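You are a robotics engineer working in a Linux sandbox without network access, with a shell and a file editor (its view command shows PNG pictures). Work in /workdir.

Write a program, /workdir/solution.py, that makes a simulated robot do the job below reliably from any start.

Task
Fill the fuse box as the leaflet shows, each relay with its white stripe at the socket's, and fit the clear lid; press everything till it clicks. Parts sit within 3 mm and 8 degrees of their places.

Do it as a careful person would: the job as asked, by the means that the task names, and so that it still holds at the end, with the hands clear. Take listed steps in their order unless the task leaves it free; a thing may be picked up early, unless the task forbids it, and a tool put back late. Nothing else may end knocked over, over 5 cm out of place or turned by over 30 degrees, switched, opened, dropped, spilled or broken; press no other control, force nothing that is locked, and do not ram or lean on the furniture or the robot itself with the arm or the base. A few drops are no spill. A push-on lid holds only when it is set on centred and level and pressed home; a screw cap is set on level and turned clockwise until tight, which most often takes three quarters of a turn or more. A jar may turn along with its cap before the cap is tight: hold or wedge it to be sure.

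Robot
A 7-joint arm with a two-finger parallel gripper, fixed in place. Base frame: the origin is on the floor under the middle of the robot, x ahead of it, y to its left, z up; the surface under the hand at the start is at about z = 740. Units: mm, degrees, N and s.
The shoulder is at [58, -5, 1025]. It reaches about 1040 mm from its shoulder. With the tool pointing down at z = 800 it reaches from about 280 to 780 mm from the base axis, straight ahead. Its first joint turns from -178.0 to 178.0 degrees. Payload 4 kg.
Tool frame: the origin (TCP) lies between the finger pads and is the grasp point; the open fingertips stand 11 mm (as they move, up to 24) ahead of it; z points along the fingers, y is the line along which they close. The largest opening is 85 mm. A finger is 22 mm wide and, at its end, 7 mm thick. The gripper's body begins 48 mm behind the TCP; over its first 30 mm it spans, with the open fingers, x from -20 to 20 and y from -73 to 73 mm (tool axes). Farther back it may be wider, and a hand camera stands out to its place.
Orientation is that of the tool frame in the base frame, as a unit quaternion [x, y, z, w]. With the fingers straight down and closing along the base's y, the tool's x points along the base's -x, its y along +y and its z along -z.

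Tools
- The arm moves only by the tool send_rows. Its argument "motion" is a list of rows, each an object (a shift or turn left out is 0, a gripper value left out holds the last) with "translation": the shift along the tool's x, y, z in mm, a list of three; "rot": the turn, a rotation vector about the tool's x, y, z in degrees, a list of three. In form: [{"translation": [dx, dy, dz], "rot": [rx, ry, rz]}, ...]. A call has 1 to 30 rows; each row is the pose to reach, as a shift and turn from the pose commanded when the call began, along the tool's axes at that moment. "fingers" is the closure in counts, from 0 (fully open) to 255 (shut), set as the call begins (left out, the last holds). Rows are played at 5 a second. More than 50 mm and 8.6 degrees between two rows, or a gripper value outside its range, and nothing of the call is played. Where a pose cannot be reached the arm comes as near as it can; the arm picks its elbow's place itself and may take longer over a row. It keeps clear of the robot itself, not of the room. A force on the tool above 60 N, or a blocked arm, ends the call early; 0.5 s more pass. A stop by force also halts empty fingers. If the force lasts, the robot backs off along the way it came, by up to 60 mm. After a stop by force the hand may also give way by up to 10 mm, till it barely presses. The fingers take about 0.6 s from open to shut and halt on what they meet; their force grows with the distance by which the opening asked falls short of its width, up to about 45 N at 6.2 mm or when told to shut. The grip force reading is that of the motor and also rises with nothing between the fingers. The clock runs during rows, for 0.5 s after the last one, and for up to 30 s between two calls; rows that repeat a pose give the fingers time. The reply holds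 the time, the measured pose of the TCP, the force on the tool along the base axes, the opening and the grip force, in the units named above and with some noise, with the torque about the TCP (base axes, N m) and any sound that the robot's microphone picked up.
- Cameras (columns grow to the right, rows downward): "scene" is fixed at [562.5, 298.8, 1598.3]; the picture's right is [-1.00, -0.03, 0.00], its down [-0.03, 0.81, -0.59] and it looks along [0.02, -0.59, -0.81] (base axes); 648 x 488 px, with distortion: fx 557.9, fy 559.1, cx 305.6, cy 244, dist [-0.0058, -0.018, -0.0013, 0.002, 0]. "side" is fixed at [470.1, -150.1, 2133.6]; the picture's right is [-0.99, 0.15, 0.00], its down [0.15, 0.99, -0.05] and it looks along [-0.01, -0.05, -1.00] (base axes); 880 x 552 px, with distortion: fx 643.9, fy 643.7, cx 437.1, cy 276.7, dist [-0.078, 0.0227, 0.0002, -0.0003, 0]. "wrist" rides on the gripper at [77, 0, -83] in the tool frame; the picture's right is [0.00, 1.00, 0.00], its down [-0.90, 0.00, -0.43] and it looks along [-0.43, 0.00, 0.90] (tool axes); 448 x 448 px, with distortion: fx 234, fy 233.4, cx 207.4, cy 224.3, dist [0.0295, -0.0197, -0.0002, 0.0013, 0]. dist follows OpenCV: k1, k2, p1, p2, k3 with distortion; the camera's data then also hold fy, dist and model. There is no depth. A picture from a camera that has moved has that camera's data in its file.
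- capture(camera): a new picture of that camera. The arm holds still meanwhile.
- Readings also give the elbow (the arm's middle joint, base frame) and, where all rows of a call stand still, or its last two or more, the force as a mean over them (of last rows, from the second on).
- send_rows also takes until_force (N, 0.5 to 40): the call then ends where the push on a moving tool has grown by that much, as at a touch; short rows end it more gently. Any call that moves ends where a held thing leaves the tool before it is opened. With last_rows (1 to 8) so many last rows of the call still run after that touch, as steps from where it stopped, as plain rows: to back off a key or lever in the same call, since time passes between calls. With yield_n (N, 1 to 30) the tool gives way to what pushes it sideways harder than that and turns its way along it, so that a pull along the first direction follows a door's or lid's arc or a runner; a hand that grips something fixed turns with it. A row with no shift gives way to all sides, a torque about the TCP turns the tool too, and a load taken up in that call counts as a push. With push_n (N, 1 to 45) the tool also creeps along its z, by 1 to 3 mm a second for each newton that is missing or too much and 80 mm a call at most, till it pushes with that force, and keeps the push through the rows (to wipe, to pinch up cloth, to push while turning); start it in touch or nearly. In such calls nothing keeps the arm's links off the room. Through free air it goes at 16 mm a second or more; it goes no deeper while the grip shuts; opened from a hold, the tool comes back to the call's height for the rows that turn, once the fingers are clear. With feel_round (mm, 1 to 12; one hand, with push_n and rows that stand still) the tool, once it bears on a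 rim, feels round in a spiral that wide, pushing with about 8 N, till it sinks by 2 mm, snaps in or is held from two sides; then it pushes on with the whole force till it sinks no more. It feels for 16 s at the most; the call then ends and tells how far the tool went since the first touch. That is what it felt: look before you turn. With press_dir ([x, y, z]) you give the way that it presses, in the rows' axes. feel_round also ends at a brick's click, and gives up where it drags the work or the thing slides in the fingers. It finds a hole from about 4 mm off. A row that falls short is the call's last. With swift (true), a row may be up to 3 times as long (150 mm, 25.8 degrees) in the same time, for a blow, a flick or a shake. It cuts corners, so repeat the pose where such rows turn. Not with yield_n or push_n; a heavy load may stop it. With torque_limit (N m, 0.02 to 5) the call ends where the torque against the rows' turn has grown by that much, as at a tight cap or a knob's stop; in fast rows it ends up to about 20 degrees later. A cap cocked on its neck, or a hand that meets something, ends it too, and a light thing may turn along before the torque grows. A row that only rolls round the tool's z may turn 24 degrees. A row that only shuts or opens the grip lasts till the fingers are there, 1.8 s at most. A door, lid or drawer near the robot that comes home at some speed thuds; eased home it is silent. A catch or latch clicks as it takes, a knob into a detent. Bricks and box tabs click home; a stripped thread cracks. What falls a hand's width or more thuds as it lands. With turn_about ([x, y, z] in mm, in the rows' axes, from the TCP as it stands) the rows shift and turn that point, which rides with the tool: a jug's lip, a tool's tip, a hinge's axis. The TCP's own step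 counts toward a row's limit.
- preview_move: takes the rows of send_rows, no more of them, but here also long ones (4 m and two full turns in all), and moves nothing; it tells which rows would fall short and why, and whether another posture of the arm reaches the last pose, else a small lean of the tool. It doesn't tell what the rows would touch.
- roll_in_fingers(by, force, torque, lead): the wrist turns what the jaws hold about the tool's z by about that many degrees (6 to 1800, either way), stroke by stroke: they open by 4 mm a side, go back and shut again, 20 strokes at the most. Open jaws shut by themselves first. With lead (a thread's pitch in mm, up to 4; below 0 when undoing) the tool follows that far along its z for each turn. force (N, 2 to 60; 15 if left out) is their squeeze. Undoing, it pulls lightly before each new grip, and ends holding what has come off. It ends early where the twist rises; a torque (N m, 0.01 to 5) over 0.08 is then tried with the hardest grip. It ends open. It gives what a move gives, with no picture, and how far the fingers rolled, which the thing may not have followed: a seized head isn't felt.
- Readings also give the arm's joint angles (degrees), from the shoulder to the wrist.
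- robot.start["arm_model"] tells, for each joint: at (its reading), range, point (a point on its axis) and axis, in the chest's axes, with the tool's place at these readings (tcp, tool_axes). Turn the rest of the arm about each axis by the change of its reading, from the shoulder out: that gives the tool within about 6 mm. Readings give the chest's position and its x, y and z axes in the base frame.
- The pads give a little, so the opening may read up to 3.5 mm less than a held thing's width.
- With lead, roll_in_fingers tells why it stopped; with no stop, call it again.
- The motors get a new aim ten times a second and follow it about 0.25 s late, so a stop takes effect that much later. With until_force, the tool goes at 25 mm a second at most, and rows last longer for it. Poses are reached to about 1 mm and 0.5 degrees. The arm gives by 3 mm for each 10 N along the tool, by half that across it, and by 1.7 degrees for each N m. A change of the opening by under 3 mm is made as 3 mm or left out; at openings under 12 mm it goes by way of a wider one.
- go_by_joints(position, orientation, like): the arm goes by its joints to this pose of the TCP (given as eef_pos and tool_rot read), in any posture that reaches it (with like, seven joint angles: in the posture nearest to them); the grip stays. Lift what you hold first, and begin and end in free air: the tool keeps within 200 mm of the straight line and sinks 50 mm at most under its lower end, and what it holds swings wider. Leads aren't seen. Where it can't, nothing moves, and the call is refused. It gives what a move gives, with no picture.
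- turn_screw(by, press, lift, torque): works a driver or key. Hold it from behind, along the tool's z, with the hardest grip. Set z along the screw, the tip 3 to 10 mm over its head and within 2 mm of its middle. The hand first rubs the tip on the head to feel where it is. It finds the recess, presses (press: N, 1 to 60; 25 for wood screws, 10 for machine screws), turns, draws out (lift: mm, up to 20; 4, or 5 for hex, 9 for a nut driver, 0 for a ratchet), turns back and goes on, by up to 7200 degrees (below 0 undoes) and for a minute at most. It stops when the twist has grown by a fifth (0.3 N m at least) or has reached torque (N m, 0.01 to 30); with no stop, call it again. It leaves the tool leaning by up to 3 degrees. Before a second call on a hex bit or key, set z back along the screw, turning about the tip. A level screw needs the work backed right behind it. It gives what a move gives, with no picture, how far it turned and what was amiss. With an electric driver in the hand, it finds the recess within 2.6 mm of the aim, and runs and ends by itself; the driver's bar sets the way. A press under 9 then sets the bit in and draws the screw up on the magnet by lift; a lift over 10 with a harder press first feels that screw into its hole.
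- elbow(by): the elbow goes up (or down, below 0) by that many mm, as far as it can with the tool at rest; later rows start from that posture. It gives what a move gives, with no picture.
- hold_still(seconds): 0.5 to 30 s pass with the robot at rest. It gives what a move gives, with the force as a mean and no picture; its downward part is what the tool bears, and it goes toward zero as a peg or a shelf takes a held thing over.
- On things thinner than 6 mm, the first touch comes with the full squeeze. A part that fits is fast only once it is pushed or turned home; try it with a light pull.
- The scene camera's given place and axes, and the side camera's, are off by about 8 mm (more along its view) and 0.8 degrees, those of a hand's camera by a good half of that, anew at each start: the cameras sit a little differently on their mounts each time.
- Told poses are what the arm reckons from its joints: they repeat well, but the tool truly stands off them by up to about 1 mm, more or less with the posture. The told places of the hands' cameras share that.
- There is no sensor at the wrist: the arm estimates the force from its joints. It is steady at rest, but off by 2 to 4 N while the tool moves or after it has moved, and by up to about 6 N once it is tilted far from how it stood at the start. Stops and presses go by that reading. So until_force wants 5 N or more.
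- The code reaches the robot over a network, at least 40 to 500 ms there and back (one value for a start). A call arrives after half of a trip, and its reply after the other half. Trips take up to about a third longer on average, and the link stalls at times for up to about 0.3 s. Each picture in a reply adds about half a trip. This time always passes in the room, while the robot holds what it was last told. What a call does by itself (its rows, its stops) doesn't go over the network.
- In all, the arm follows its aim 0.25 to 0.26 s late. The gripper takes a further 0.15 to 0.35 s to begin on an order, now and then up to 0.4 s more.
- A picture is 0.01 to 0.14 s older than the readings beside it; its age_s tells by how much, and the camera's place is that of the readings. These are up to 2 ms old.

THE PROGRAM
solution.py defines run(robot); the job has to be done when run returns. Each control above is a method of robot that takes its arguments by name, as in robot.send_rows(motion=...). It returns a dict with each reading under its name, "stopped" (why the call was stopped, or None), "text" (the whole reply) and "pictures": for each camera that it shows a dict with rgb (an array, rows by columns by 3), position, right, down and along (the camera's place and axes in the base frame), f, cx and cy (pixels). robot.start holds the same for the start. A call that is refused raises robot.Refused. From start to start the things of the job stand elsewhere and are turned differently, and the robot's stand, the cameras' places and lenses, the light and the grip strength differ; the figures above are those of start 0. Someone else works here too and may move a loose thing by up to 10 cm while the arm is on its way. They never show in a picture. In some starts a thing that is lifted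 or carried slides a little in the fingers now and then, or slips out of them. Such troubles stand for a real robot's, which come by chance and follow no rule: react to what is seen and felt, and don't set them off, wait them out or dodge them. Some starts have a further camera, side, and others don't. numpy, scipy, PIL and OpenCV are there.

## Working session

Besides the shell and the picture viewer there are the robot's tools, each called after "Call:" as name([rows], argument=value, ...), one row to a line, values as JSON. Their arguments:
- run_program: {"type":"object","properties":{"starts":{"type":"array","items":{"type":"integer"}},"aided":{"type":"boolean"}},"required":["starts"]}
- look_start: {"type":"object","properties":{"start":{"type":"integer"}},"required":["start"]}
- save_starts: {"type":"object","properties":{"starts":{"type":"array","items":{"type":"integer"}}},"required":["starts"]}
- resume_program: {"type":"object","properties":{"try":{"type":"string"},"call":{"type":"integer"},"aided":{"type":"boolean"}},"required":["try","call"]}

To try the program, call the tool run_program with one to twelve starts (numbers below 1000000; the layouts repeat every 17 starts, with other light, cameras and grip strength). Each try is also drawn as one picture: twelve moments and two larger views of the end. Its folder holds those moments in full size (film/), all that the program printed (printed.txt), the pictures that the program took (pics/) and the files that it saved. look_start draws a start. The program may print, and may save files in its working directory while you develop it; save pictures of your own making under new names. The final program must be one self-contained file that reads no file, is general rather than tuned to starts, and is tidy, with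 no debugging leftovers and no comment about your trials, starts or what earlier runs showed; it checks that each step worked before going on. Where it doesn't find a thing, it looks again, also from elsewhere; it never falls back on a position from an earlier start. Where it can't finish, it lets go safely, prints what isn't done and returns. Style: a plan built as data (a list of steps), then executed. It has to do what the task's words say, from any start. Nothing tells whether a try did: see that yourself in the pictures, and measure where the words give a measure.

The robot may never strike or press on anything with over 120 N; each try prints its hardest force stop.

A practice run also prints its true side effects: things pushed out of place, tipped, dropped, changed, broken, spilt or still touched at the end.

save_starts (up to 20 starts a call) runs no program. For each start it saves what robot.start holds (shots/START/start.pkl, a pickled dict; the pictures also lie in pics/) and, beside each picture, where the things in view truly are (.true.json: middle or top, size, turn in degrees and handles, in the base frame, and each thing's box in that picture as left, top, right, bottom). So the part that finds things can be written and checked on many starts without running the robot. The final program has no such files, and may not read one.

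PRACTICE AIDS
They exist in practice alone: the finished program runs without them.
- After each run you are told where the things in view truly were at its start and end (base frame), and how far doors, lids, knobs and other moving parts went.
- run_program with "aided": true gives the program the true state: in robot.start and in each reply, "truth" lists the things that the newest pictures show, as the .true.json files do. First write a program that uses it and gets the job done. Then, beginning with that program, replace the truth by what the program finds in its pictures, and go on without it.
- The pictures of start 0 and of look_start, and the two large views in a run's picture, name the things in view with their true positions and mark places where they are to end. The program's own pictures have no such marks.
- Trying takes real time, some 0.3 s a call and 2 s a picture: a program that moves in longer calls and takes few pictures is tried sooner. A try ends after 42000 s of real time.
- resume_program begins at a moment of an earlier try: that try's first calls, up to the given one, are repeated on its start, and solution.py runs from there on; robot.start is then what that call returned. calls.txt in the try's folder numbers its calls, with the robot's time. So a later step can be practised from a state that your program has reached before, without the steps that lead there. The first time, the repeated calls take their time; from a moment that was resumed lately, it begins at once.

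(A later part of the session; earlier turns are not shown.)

```bash
cd /workdir; cat shots/1/pics/000_scene.true.json | python3 -m json.tool --compact | tr '}' '\n' | tail -6; python3 -c "
import pickle,cv2,numpy as np
d=pickle.load(open('shots/16/start.pkl','rb'))
im=d['pictures']['scene']['rgb'][:,:,::-1]
cv2.imwrite('v/a.png',cv2.resize(im[40:420,0:420],None,fx=3.5,fy=3.5,interpolation=cv2.INTER_CUBIC))
"
```

```text
,{"name":"clear lid","centre":[817.0,-160.0,781.0],"size":[170.0,104.0,64.0],"yaw":-135.0,"tilt":0,"foot_top_z":[749.0,813.0],"box":[104,273,208,370]
,{"name":"engine fuse box","centre":[630.0,-305.0,777.0],"size":[204.0,128.0,56.0],"yaw":-135.0,"tilt":0,"foot_top_z":[749.0,805.0],"box":[185,211,288,299]
,{"name":"fuse box board","centre":[619.0,-294.0,744.0],"size":[710.0,290.0,9.0],"yaw":-135.0,"tilt":0,"foot_top_z":[740.0,749.0],"box":[74,156,374,420]
,{"name":"white fuse","centre":[492.0,-450.0,761.0],"size":[14.0,12.0,24.0],"yaw":-135.0,"tilt":0,"foot_top_z":[749.0,773.0],"box":[277,194,285,206]
]
```

View /workdir/v/a.png

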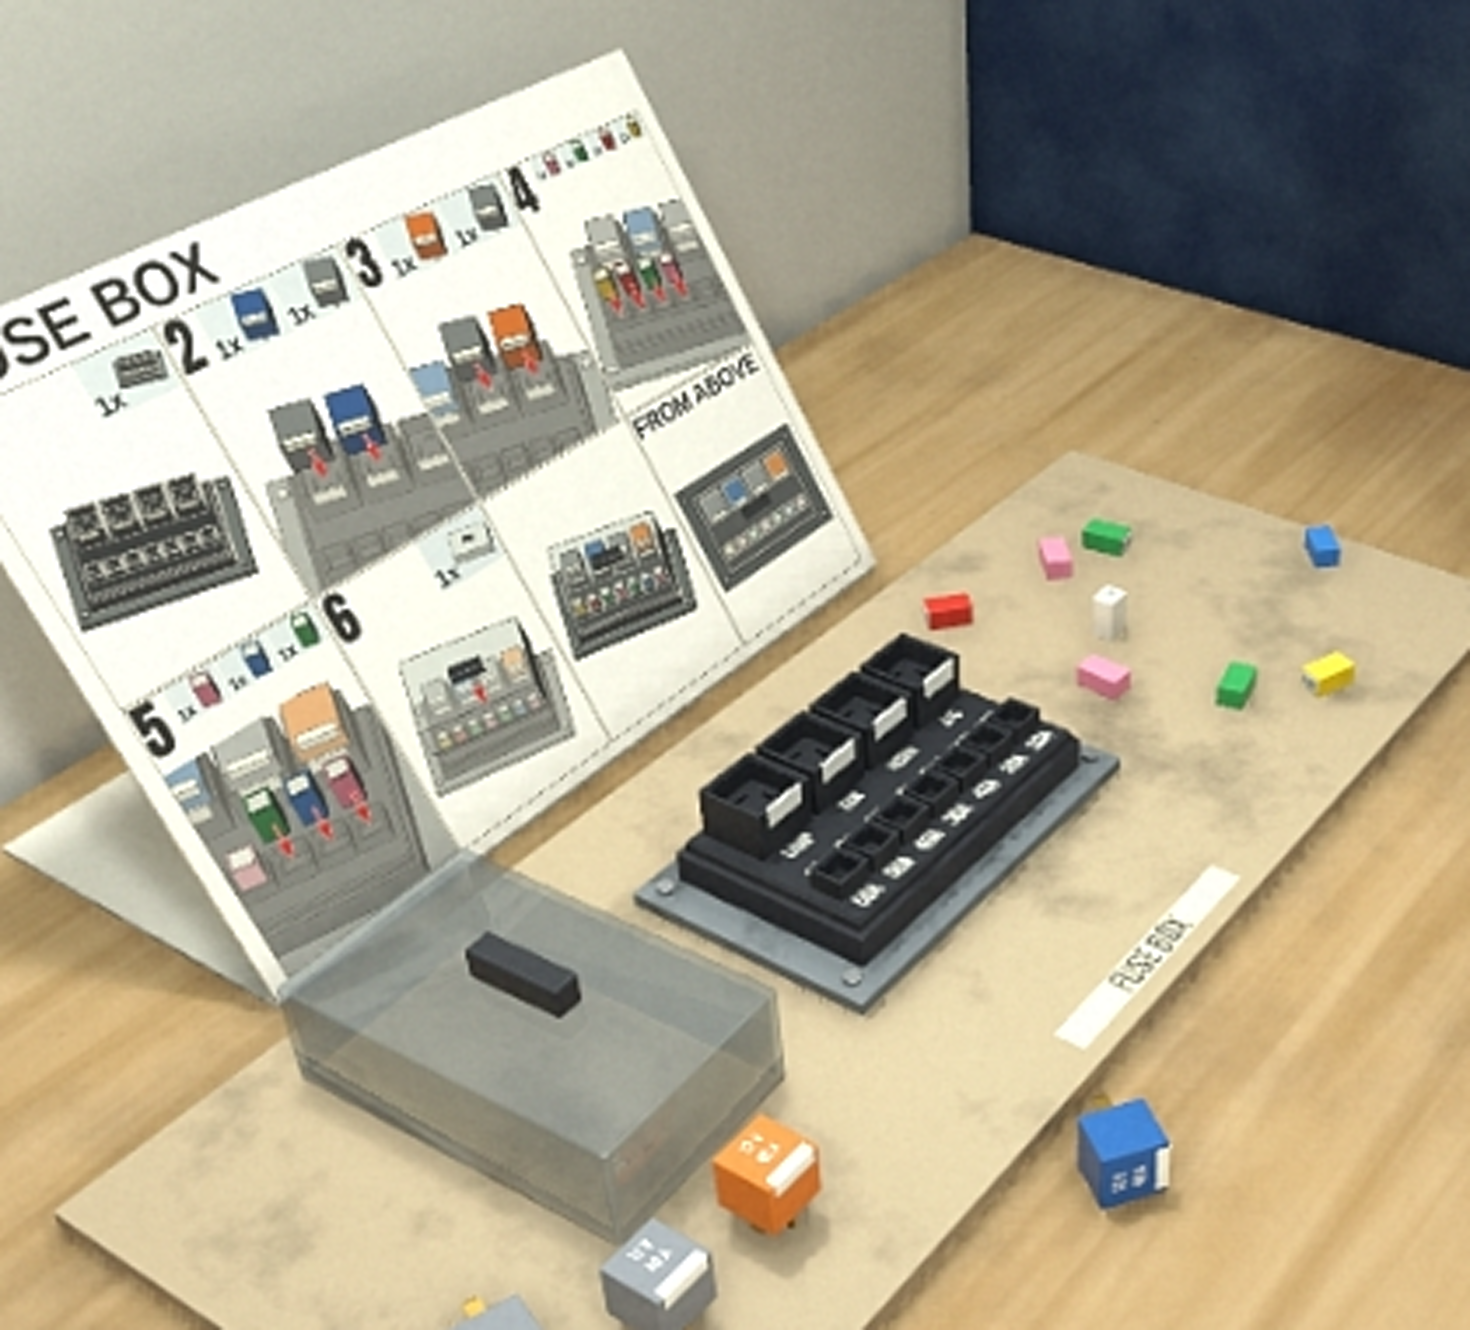

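View /workdir/runs/002_start16/pics/000_scene.png

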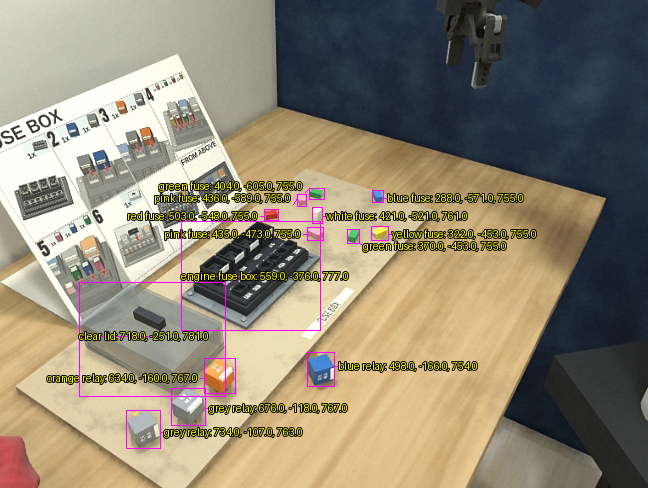

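```bash
cd /workdir; ls -R runs | head -30; python3 -c "
import pickle,cv2,numpy as np,json
ims=[]
for s in range(17):
    d=pickle.load(open(f'shots/{s}/start.pkl','rb'))
    im=d['pictures']['side']['rgb'][:,:,::-1].copy()
    im=cv2.resize(im,(660,414))
    cv2.putText(im,str(s),(10,30),0,1,(0,0,255),2)
    ims.append(im)
ims.append(ims[0]*0)
for k in range(2):
    cv2.imwrite(f'v/m{k}.png',np.vstack([np.hstack(ims[k*9+j*3:k*9+j*3+3]) for j in range(3)]))
"
```

```text
runs:
002_start16

runs/002_start16:
pics

runs/002_start16/pics:
000_scene.json
000_scene.png
000_side.json
000_side.png
000_wrist.json
000_wrist.png
```

View /workdir/v/m0.png

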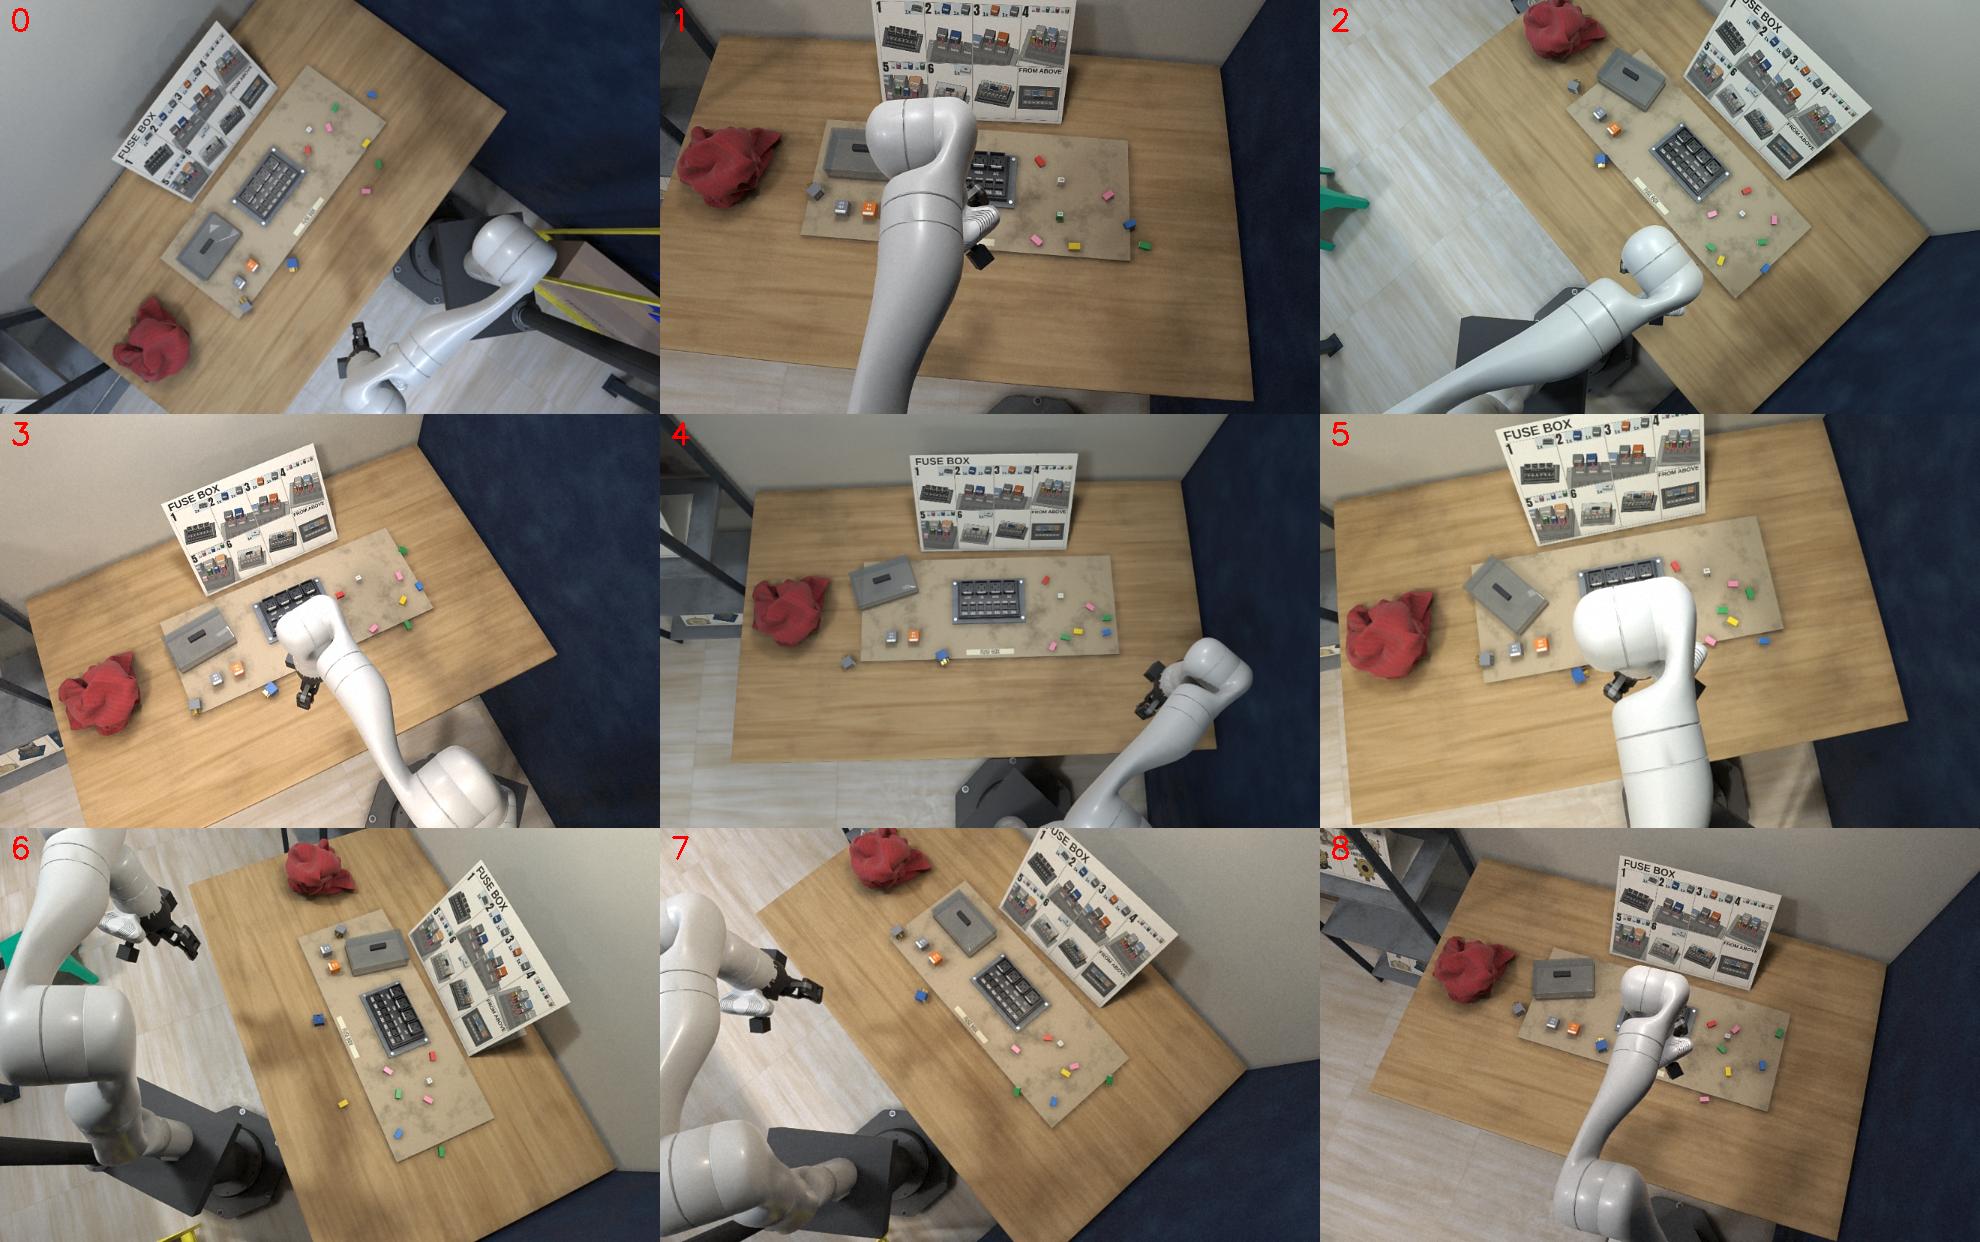

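```bash
cd /workdir; mkdir -p dev; cat > dev/base.py <<'EOF'
import pickle, time, math
import numpy as np, cv2
from scipy.spatial.transform import Rotation as Rot

def pose(R, p):
    T = np.eye(4); T[:3,:3] = R; T[:3,3] = p; return T
def rot(axis, deg):
    v = np.eye(3)['xyz'.index(axis)] if isinstance(axis,str) else np.asarray(axis,float)
    return Rot.from_rotvec(v*math.radians(deg)).as_matrix()
DOWN = np.diag([-1.,1.,-1.])
inv = np.linalg.inv
class Arm:
    def __init__(s, robot):
        s.r = robot; s.last = robot.start; s.cmd = s.T(); s.log=[]
    def T(s):
        return pose(Rot.from_quat(s.last['tool_rot']).as_matrix(), s.last['eef_pos'])
    def rows(s, goals, step=40., turn=8.):
        out=[]; A=np.eye(4)
        for G in goals:
            B=inv(s.cmd)@G
            rv=Rot.from_matrix(A[:3,:3].T@B[:3,:3]).as_rotvec()
            n=max(1,int(math.ceil(max(np.linalg.norm(B[:3,3]-A[:3,3])/step, np.degrees(np.linalg.norm(rv))/turn))))
            for k in range(1,n+1):
                out.append(s.cmd@pose(A[:3,:3]@Rot.from_rotvec(rv*k/n).as_matrix(), A[:3,3]+(B[:3,3]-A[:3,3])*k/n))
            A=B
        return out
    def enc(s, ps):
        m=[]
        for P in ps:
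            B=inv(s.cmd)@P
            m.append(dict(translation=[float(x) for x in B[:3,3]], rot=[float(x) for x in Rot.from_matrix(B[:3,:3]).as_rotvec(degrees=True)]))
        return m
    def move(s, *goals, step=40., turn=8., hold=0, **kw):
        ps=s.rows(goals,step,turn); ps+= [ps[-1]]*hold
        while ps:
            ch,ps=ps[:30],ps[30:]
            s.last=s.r.send_rows(motion=s.enc(ch),**kw)
            s.cmd=ch[-1]
            if s.last['stopped']:
                s.cmd=s.T(); print('STOPPED', s.last['stopped']); break
        E=inv(goals[-1])@s.T()
        print('move t=%.1f'%s.last['time_s'],'err',np.round(s.T()[:3,3]-goals[-1][:3,3],2),np.round(Rot.from_matrix(E[:3,:3]).as_rotvec(degrees=True),2),'F',s.last['wrist_force'],'op',s.last['opening'],'q',s.last['joint angles'])
        return s.last
    def snap(s, cam='wrist', tag=''):
        s.last=s.r.capture(camera=cam)
        d={k:v for k,v in s.last.items()}; d['tag']=tag; d['cmd']=s.cmd.copy()
        s.log.append(d); return s.last['pictures'][cam]
    def save(s):
        pickle.dump(s.log,open('log.pkl','wb'))
EOF
cat > dev/e1.py <<'EOF'
def run(robot):
    a=Arm(robot)
    th=robot.start['truth']; print(type(th), th if not isinstance(th,list) else th[:2])
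    # start 1
    B=pose(rot('z',-135),[630,-305,749])
    def look(p, yaw, dist, tilt=0., tag=''):
        # camera axis aimed at p (box frame); yaw 0: picture's up is box -y.. ; tilt: lean of the tool
        R=B[:3,:3]@rot('z',90+yaw)@DOWN@rot('y',tilt)
        al=np.array([-0.43,0,0.903]); c=np.array([77,0,-83.])
        P=(B@np.r_[p,1])[:3]-R@(c+al*dist)
        r=a.move(pose(R,P),hold=1)
        if tag=='first': print(r['text'], r.keys(), r['pictures'].keys())
        t=time.time(); a.snap(tag=tag); print('snap',time.time()-t)
    look([0,0,30],0,330,tag='first')
    print(a.last['text'])
    look([0,0,30],0,200)
    look([0,0,30],0,200,25.5)
    look([-40,0,30],0,160,25.5)
    look([40,0,30],0,160,25.5)
    look([0,0,30],0,200,-20)
    look([0,0,30],0,330)
    look([0,0,30],90,250)
    look([0,0,30],90,180)
    look([0,0,30],90,250)
    look([230,-30,6],0,300)
    look([200,0,6],0,170)
    look([130,30,6],0,170)
    look([230,-100,6],0,170)
    look([0,0,30],0,330)
    look([-240,-60,15],0,300)
    look([-240,-80,15],0,190)
    look([-70,-170,15],0,190)
    look([-240,20,50],0,260)
    look([0,150,130],0,330,-25)
    a.save()
EOF
cat dev/base.py dev/e1.py > solution.py
```

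```text
(no output)
```

Call:
run_program(starts=[1], aided=true)

```text
start 1: the program ran to its end; ended at 51 s after 40 calls; force stops 0; side effects: none; picture: runs/003_start1/film.png
truly, at the start (base frame, mm): grey relay middle [747.0, -47.0, 767.0], turned -135.0 degrees; blue relay middle [552.0, -126.0, 757.0], turned 135.0 degrees; grey relay middle [829.0, -22.0, 763.0], turned -1.0 degrees; orange relay middle [704.0, -89.0, 767.0], turned -135.0 degrees; yellow fuse middle [366.0, -371.0, 755.0], turned 138.0 degrees; red fuse middle [560.0, -451.0, 755.0], turned -98.0 degrees; green fuse middle [269.0, -491.0, 746.0], turned 123.0 degrees; pink fuse middle [427.0, -320.0, 755.0], turned -85.0 degrees; green fuse middle [436.0, -393.0, 761.0], turned -135.0 degrees; blue fuse middle [324.0, -498.0, 755.0], turned -17.0 degrees; pink fuse middle [402.0, -509.0, 755.0], turned -3.0 degrees; clear lid middle [817.0, -160.0, 781.0], turned -135.0 degrees; engine fuse box middle [630.0, -305.0, 777.0], turned -135.0 degrees; fuse box board middle [619.0, -294.0, 744.0], turned -135.0 degrees; white fuse middle [492.0, -450.0, 761.0], turned -135.0 degrees
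truly, at the end (base frame, mm): grey relay middle [747.0, -47.0, 767.0], turned -135.0 degrees; blue relay middle [552.0, -126.0, 757.0], turned 135.0 degrees; grey relay middle [829.0, -22.0, 763.0], turned -1.0 degrees; orange relay middle [704.0, -89.0, 767.0], turned -135.0 degrees; yellow fuse middle [366.0, -371.0, 755.0], turned 138.0 degrees; red fuse middle [560.0, -451.0, 755.0], turned -98.0 degrees; green fuse middle [269.0, -491.0, 746.0], turned 123.0 degrees; pink fuse middle [427.0, -320.0, 755.0], turned -85.0 degrees; green fuse middle [436.0, -393.0, 761.0], turned -135.0 degrees; blue fuse middle [324.0, -498.0, 755.0], turned -17.0 degrees; pink fuse middle [402.0, -509.0, 755.0], turned -3.0 degrees; clear lid middle [817.0, -160.0, 781.0], turned -135.0 degrees; engine fuse box middle [630.0, -305.0, 777.0], turned -135.0 degrees; fuse box board middle [619.0, -294.0, 744.0], turned -135.0 degrees; white fuse middle [492.0, -450.0, 761.0], turned -135.0 degrees
2, -77.1, 106.7, -163.9]
snap 0.4780256748199463
move t=13.5 err [-49.92   3.62  11.76] [ -0.08 -18.98  -0.7 ] F [-1.7, -1.8, -2.1] op 85.2 q [27.3, 78.8, 102.1, 119.9, -105.0, 70.0, -125.7]
snap 0.6487143039703369
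move t=15.8 err [-78.51  31.41  -2.49] [ -0.06 -18.79  -0.7 ] F [-0.9, -2.6, -1.4] op 85.2 q [25.6, 61.6, 111.3, 101.1, -69.2, 88.2, -140.7]
snap 0.5489394664764404
move t=19.6 err [-63.23  17.67  22.45] [18.79  0.06 -0.69] F [-1.7, -0.1, -2.2] op 85.2 q [13.1, 59.1, 92.8, 92.2, -70.0, 75.9, -52.9]
snap 0.6201045513153076
move t=21.5 err [-49.32   4.08  25.26] [18.78  0.06 -0.54] F [-1.4, -2.8, -0.2] op 85.2 q [13.0, 65.3, 88.1, 91.1, -75.7, 71.9, -55.4]
snap 0.4693741798400879
move t=23.4 err [-63.43  18.37  22.45] [18.78  0.06 -0.54] F [-0.5, -0.4, -0.9] op 85.2 q [13.2, 59.2, 93.0, 92.4, -70.2, 76.1, -52.9]
snap 0.46976709365844727
move t=27.2 err [-63.78  16.85  -4.7 ] [ -0.1  -18.9   -0.81] F [1.1, -1.1, -1.4] op 85.2 q [-4.7, 56.9, 100.7, 110.1, -73.7, 82.3, -105.3]
snap 0.578761100769043
move t=29.4 err [-39.64  -5.22  28.79] [ -0.16 -18.76  -0.91] F [-0.6, -0.1, -1.2] op 85.2 q [-9.8, 69.2, 88.6, 93.9, -85.8, 77.8, -119.0]
snap 0.5252716541290283
move t=31.3 err [-41.65  -3.31  38.59] [ -0.06 -18.79  -0.81] F [-0.7, -0.9, -1.6] op 85.2 q [-4.1, 70.2, 89.5, 87.7, -84.3, 77.7, -130.8]
snap 0.4987671375274658
move t=33.8 err [-36.11  -9.92  -2.71] [ -0.25 -18.97  -0.91] F [0.5, -1.1, -0.5] op 85.2 q [-9.0, 68.3, 88.6, 113.7, -89.5, 76.5, -99.5]
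snap 0.6298632621765137
move t=36.8 err [-78.01  31.81  -2.09] [  0.   -18.94  -0.81] F [-0.4, -0.9, -3.9] op 85.2 q [26.3, 60.0, 109.7, 101.1, -67.9, 86.1, -141.3]
snap 0.5114216804504395
move t=40.2 err [-70.21  22.3  -17.1 ] [  0.15 -18.88  -0.81] F [0.9, 0.1, -0.1] op 85.2 q [37.7, 82.7, 120.2, 83.7, -86.7, 101.7, -175.4]
snap 0.6093273162841797
move t=41.8 err [-75.51  30.    53.83] [ -0.1  -18.9   -1.43] F [-1.3, -1.3, 0.2] op 85.2 q [37.8, 80.7, 111.4, 83.3, -84.3, 93.3, -175.2]
snap 0.4783008098602295
move t=44.3 err [-71.27  22.57  25.73] [ -0.25 -18.96  -1.43] F [-1.6, -2.4, -0.4] op 85.2 q [41.3, 79.9, 114.9, 120.8, -80.3, 90.9, -140.5]
snap 0.47960805892944336
move t=47.3 err [-122.64   51.93   54.42] [  0.46 -18.76  -1.79] F [-1.8, 0.4, -1.5] op 85.2 q [28.8, 77.7, 126.4, 72.3, -89.0, 109.3, -175.5]
snap 0.6199936866760254
move t=50.2 err [-140.93   69.53   55.88] [ -0.45 -18.79  -1.58] F [0.2, -0.6, -0.2] op 85.2 q [31.2, 66.8, 137.0, 113.9, -81.7, 91.5, -128.4]
snap 0.5019679069519043
```

```bash
cd /workdir; ls runs/003_start1 runs/003_start1/pics | head -40; head -c 5000 runs/003_start1/printed.txt; head -20 runs/003_start1/calls.txt
```

```text
runs/003_start1:
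calls.txt
film
film.png
log.pkl
pics
printed.txt
solution.py

runs/003_start1/pics:
000_scene.json
000_scene.png
000_side.json
000_side.png
000_wrist.json
000_wrist.png
002_wrist.json
002_wrist.png
004_wrist.json
004_wrist.png
007_wrist.json
007_wrist.png
009_wrist.json
009_wrist.png
011_wrist.json
011_wrist.png
014_wrist.json
014_wrist.png
016_wrist.json
016_wrist.png
019_wrist.json
019_wrist.png
021_wrist.json
021_wrist.png
023_wrist.json
023_wrist.png
026_wrist.json
026_wrist.png
028_wrist.json
028_wrist.png
<class 'list'> [{'name': 'grey relay', 'centre': [747.0, -47.0, 767.0], 'size': [28.0, 28.0, 36.0], 'yaw': -135.0, 'tilt': 0, 'foot_top_z': [749.0, 785.0]}, {'name': 'blue relay', 'centre': [552.0, -126.0, 757.0], 'size': [28.0, 28.0, 36.0], 'yaw': 135.0, 'tilt': 80, 'foot_top_z': [738.0, 777.0]}]
move t=2.1 err [-0.51 -0.09 -0.09] [-0.04 -0.11  0.03] F [-1.7, 0.0, -1.1] op 85.2 q [-2.5, 48.0, 59.1, 58.9, -39.7, 90.9, -175.3]
time_s: 2.1
eef_pos: [583.6, -259.2, 993.9]
tool_rot: [0.383, 0.924, 0.0, 0.001]
wrist_force: [-1.7, 0.0, -1.1]
wrist_torque: [0.13, -0.04, -0.06]
opening: 85.2
grasp_force: 0.0
joint angles: [-2.5, 48.0, 59.1, 58.9, -39.7, 90.9, -175.3]
elbow: [376.0, -22.0, 1301.9]
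joints allow a turn about the tool's z of: [0.0, -360.0]
chest position: [0.1, 0.0, 1024.7]
chest axes: [[1.0, 0.0, 0.0], [0.0, 1.0, 0.0], [0.0, 0.0, 1.0]] dict_keys(['stopped', 'text', 'time_s', 'eef_pos', 'tool_rot', 'wrist_force', 'wrist_torque', 'opening', 'grasp_force', 'joint angles', 'elbow', "joints allow a turn about the tool's z of", 'chest position', 'chest axes', 'truth', 'pictures']) dict_keys([])
snap 0.533097505569458
taken
move t=4.4 err [-0.34 -0.06  0.1 ] [ 0.    0.   -0.08] F [-1.3, -1.6, -1.0] op 85.2 q [-8.4, 60.0, 54.1, 55.0, -45.0, 82.6, -174.5]
snap 0.5677275657653809
move t=6.5 err [-22.27  22.17   4.43] [  0.37 -18.84   0.2 ] F [-0.1, -0.7, -0.9] op 85.2 q [-12.2, 73.7, 84.1, 36.6, -74.7, 106.3, -175.7]
snap 0.6047983169555664
move t=8.7 err [-44.13  -0.14  37.84] [  0.46 -18.8   -0.68] F [-0.6, 0.5, 0.9] op 85.2 q [-11.7, 79.2, 101.9, 36.0, -92.4, 112.3, -175.5]
snap 0.45564842224121094
move t=10.7 err [-43.76  -1.37  38.84] [  0.46 -18.8   -0.68] F [-0.3, -2.5, -2.2] op 85.2 q [-14.7, 75.1, 89.6, 44.2, -77.1, 106.7, -163.9]
snap 0.4780256748199463
move t=13.5 err [-49.92   3.62  11.76] [ -0.08 -18.98  -0.7 ] F [-1.7, -1.8, -2.1] op 85.2 q [27.3, 78.8, 102.1, 119.9, -105.0, 70.0, -125.7]
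snap 0.6487143039703369
move t=15.8 err [-78.51  31.41  -2.49] [ -0.06 -18.79  -0.7 ] F [-0.9, -2.6, -1.4] op 85.2 q [25.6, 61.6, 111.3, 101.1, -69.2, 88.2, -140.7]
snap 0.5489394664764404
move t=19.6 err [-63.23  17.67  22.45] [18.79  0.06 -0.69] F [-1.7, -0.1, -2.2] op 85.2 q [13.1, 59.1, 92.8, 92.2, -70.0, 75.9, -52.9]
snap 0.6201045513153076
move t=21.5 err [-49.32   4.08  25.26] [18.78  0.06 -0.54] F [-1.4, -2.8, -0.2] op 85.2 q [13.0, 65.3, 88.1, 91.1, -75.7, 71.9, -55.4]
snap 0.4693741798400879
move t=23.4 err [-63.43  18.37  22.45] [18.78  0.06 -0.54] F [-0.5, -0.4, -0.9] op 85.2 q [13.2, 59.2, 93.0, 92.4, -70.2, 76.1, -52.9]
snap 0.46976709365844727
move t=27.2 err [-63.78  16.85  -4.7 ] [ -0.1  -18.9   -0.81] F [1.1, -1.1, -1.4] op 85.2 q [-4.7, 56.9, 100.7, 110.1, -73.7, 82.3, -105.3]
snap 0.578761100769043
move t=29.4 err [-39.64  -5.22  28.79] [ -0.16 -18.76  -0.91] F [-0.6, -0.1, -1.2] op 85.2 q [-9.8, 69.2, 88.6, 93.9, -85.8, 77.8, -119.0]
snap 0.5252716541290283
move t=31.3 err [-41.65  -3.31  38.59] [ -0.06 -18.79  -0.81] F [-0.7, -0.9, -1.6] op 85.2 q [-4.1, 70.2, 89.5, 87.7, -84.3, 77.7, -130.8]
snap 0.4987671375274658
move t=33.8 err [-36.11  -9.92  -2.71] [ -0.25 -18.97  -0.91] F [0.5, -1.1, -0.5] op 85.2 q [-9.0, 68.3, 88.6, 113.7, -89.5, 76.5, -99.5]
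snap 0.6298632621765137
move t=36.8 err [-78.01  31.81  -2.09] [  0.   -18.94  -0.81] F [-0.4, -0.9, -3.9] op 85.2 q [26.3, 60.0, 109.7, 101.1, -67.9, 86.1, -141.3]
snap 0.5114216804504395
move t=40.2 err [-70.21  22.3  -17.1 ] [  0.15 -18.88  -0.81] F [0.9, 0.1, -0.1] op 85.2 q [37.7, 82.7, 120.2, 83.7, -86.7, 101.7, -175.4]
snap 0.6093273162841797
move t=41.8 err [-75.51  30.    53.83] [ -0.1  -18.9   -1.43] F [-1.3, -1.3, 0.2] op 85.2 q [37.8, 80.7, 111.4, 83.3, -84.3, 93.3, -175.2]
snap 0.4783008098602295
move t=44.3 err [-71.27  22.57  25.73] [ -0.25 -18.96  -1.43] F [-1.6, -2.4, -0.4] op 85.2 q [41.3, 79.9, 114.9, 120.8, -80.3, 90.9, -140.5]
snap 0.47960805892944336
move t=47.3 err [-122.64   51.93   54.42] [  0.46 -18.76  -1.79] F [-1.8, 0.4, -1.5] op 85.2 q [28.8, 77.7, 126.4, 72.3, -89.0, 109.3, -175.5]
snap 0.6199936866760254
move t=50.2 err [-140.93   69.53   55.88] [ -0.45 -18.79  -1.58] F [0.2, -0.6, -0.2] op 85.2 q [31.2, 66.8, 137.0, 113.9, -81.7, 91.5, -128.4]
snap 0.5019679069519043
1 2.1 s send_rows
2 2.5 s capture
3 4.4 s send_rows
4 4.7 s capture
5 6.5 s send_rows
6 6.8 s capture
7 8.7 s send_rows
8 9.0 s capture
9 10.7 s send_rows
10 11.0 s capture
11 13.5 s send_rows
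12 13.8 s capture
13 15.8 s send_rows
14 16.1 s capture
15 19.6 s send_rows
16 20.0 s capture
17 21.5 s send_rows
18 21.8 s capture
19 23.4 s send_rows
20 23.6 s capture
```

View /workdir/runs/003_start1/film.png

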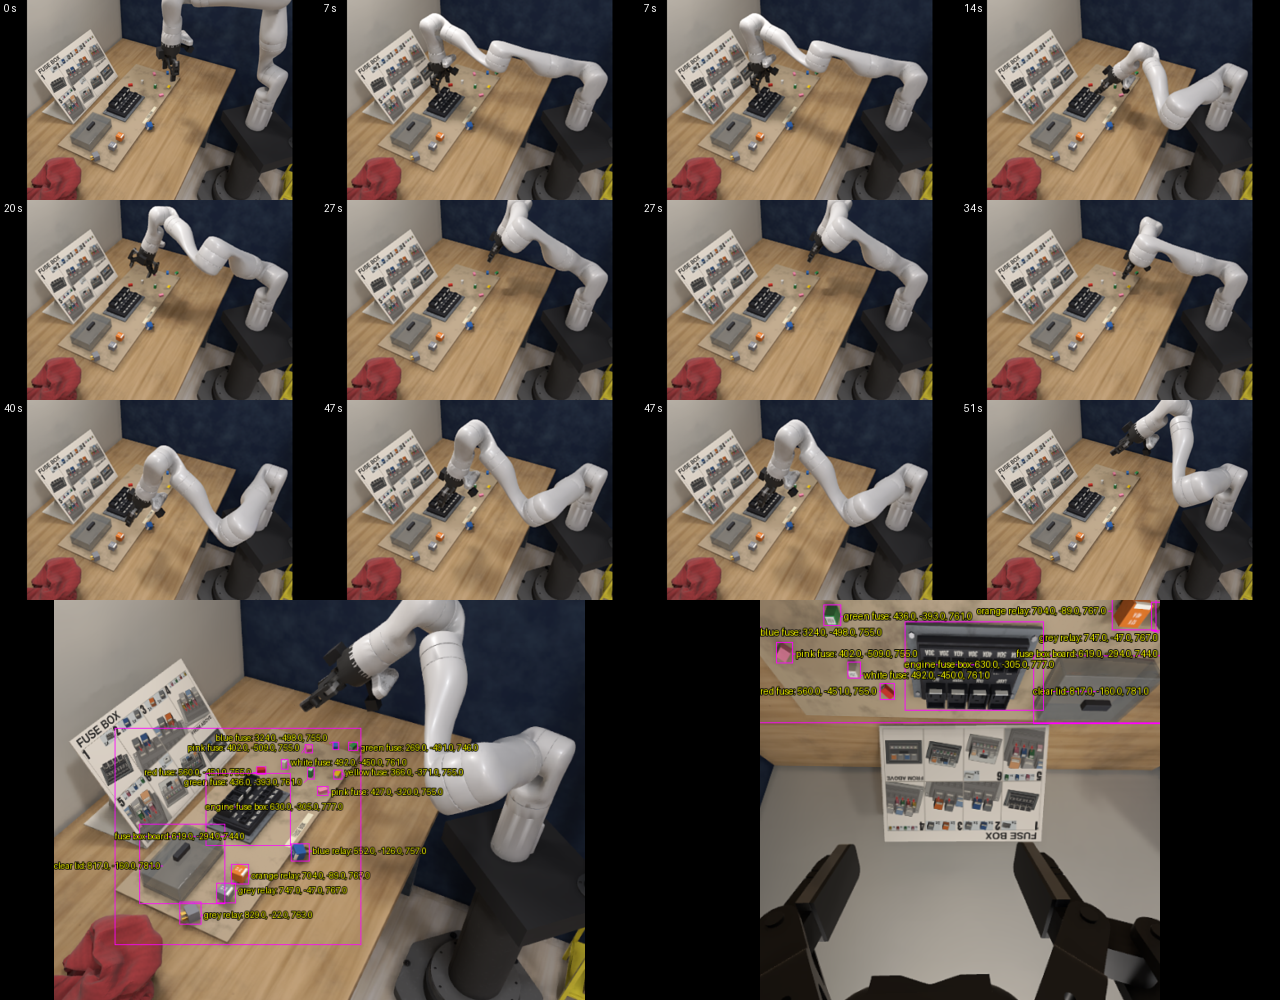

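```bash
cd /workdir; python3 -c "
import pickle,cv2,numpy as np,json
L=pickle.load(open('runs/003_start1/log.pkl','rb'))
ims=[cv2.resize(d['pictures']['wrist']['rgb'][:,:,::-1],None,fx=1,fy=1) for d in L]
cv2.imwrite('v/a.png',np.vstack([np.hstack(ims[j*4:j*4+4]) for j in range(4)]))
cv2.imwrite('v/b.png',cv2.resize(ims[1],None,fx=3,fy=3,interpolation=cv2.INTER_CUBIC))
print(L[1]['truth'])
"
```

```text
[{'name': 'grey relay', 'centre': [747.0, -47.0, 767.0], 'size': [28.0, 28.0, 36.0], 'yaw': -135.0, 'tilt': 0, 'foot_top_z': [749.0, 785.0]}, {'name': 'blue relay', 'centre': [552.0, -126.0, 757.0], 'size': [28.0, 28.0, 36.0], 'yaw': 135.0, 'tilt': 80, 'foot_top_z': [738.0, 777.0]}, {'name': 'grey relay', 'centre': [829.0, -22.0, 763.0], 'size': [28.0, 28.0, 36.0], 'yaw': -1.0, 'tilt': 90, 'foot_top_z': [749.0, 777.0]}, {'name': 'orange relay', 'centre': [704.0, -89.0, 767.0], 'size': [28.0, 28.0, 36.0], 'yaw': -135.0, 'tilt': 0, 'foot_top_z': [749.0, 785.0]}, {'name': 'yellow fuse', 'centre': [366.0, -371.0, 755.0], 'size': [14.0, 12.0, 24.0], 'yaw': 138.0, 'tilt': 90, 'foot_top_z': [749.0, 761.0]}, {'name': 'red fuse', 'centre': [560.0, -451.0, 755.0], 'size': [14.0, 12.0, 24.0], 'yaw': -98.0, 'tilt': 90, 'foot_top_z': [749.0, 761.0]}, {'name': 'green fuse', 'centre': [269.0, -491.0, 746.0], 'size': [14.0, 12.0, 24.0], 'yaw': 123.0, 'tilt': 90, 'foot_top_z': [740.0, 752.0]}, {'name': 'pink fuse', 'centre': [427.0, -320.0, 755.0], 'size': [14.0, 12.0, 24.0], 'yaw': -85.0, 'tilt': 90, 'foot_top_z': [749.0, 761.0]}, {'name': 'green fuse', 'centre': [436.0, -393.0, 761.0], 'size': [14.0, 12.0, 24.0], 'yaw': -135.0, 'tilt': 0, 'foot_top_z': [749.0, 773.0]}, {'name': 'blue fuse', 'centre': [324.0, -498.0, 755.0], 'size': [14.0, 12.0, 24.0], 'yaw': -17.0, 'tilt': 90, 'foot_top_z':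 [749.0, 761.0]}, {'name': 'pink fuse', 'centre': [402.0, -509.0, 755.0], 'size': [14.0, 12.0, 24.0], 'yaw': -3.0, 'tilt': 90, 'foot_top_z': [749.0, 761.0]}, {'name': 'clear lid', 'centre': [817.0, -160.0, 781.0], 'size': [170.0, 104.0, 64.0], 'yaw': -135.0, 'tilt': 0, 'foot_top_z': [749.0, 813.0]}, {'name': 'engine fuse box', 'centre': [630.0, -305.0, 777.0], 'size': [204.0, 128.0, 56.0], 'yaw': -135.0, 'tilt': 0, 'foot_top_z': [749.0, 805.0]}, {'name': 'fuse box board', 'centre': [619.0, -294.0, 744.0], 'size': [710.0, 290.0, 9.0], 'yaw': -135.0, 'tilt': 0, 'foot_top_z': [740.0, 749.0]}, {'name': 'white fuse', 'centre': [492.0, -450.0, 761.0], 'size': [14.0, 12.0, 24.0], 'yaw': -135.0, 'tilt': 0, 'foot_top_z': [749.0, 773.0]}, {'name': 'fuse box leaflet', 'centre': [818.0, -473.0, 873.0], 'size': [420.0, 193.0, 265.0], 'yaw': -133.0, 'tilt': 0, 'foot_top_z': [740.0, 1005.0]}]
```

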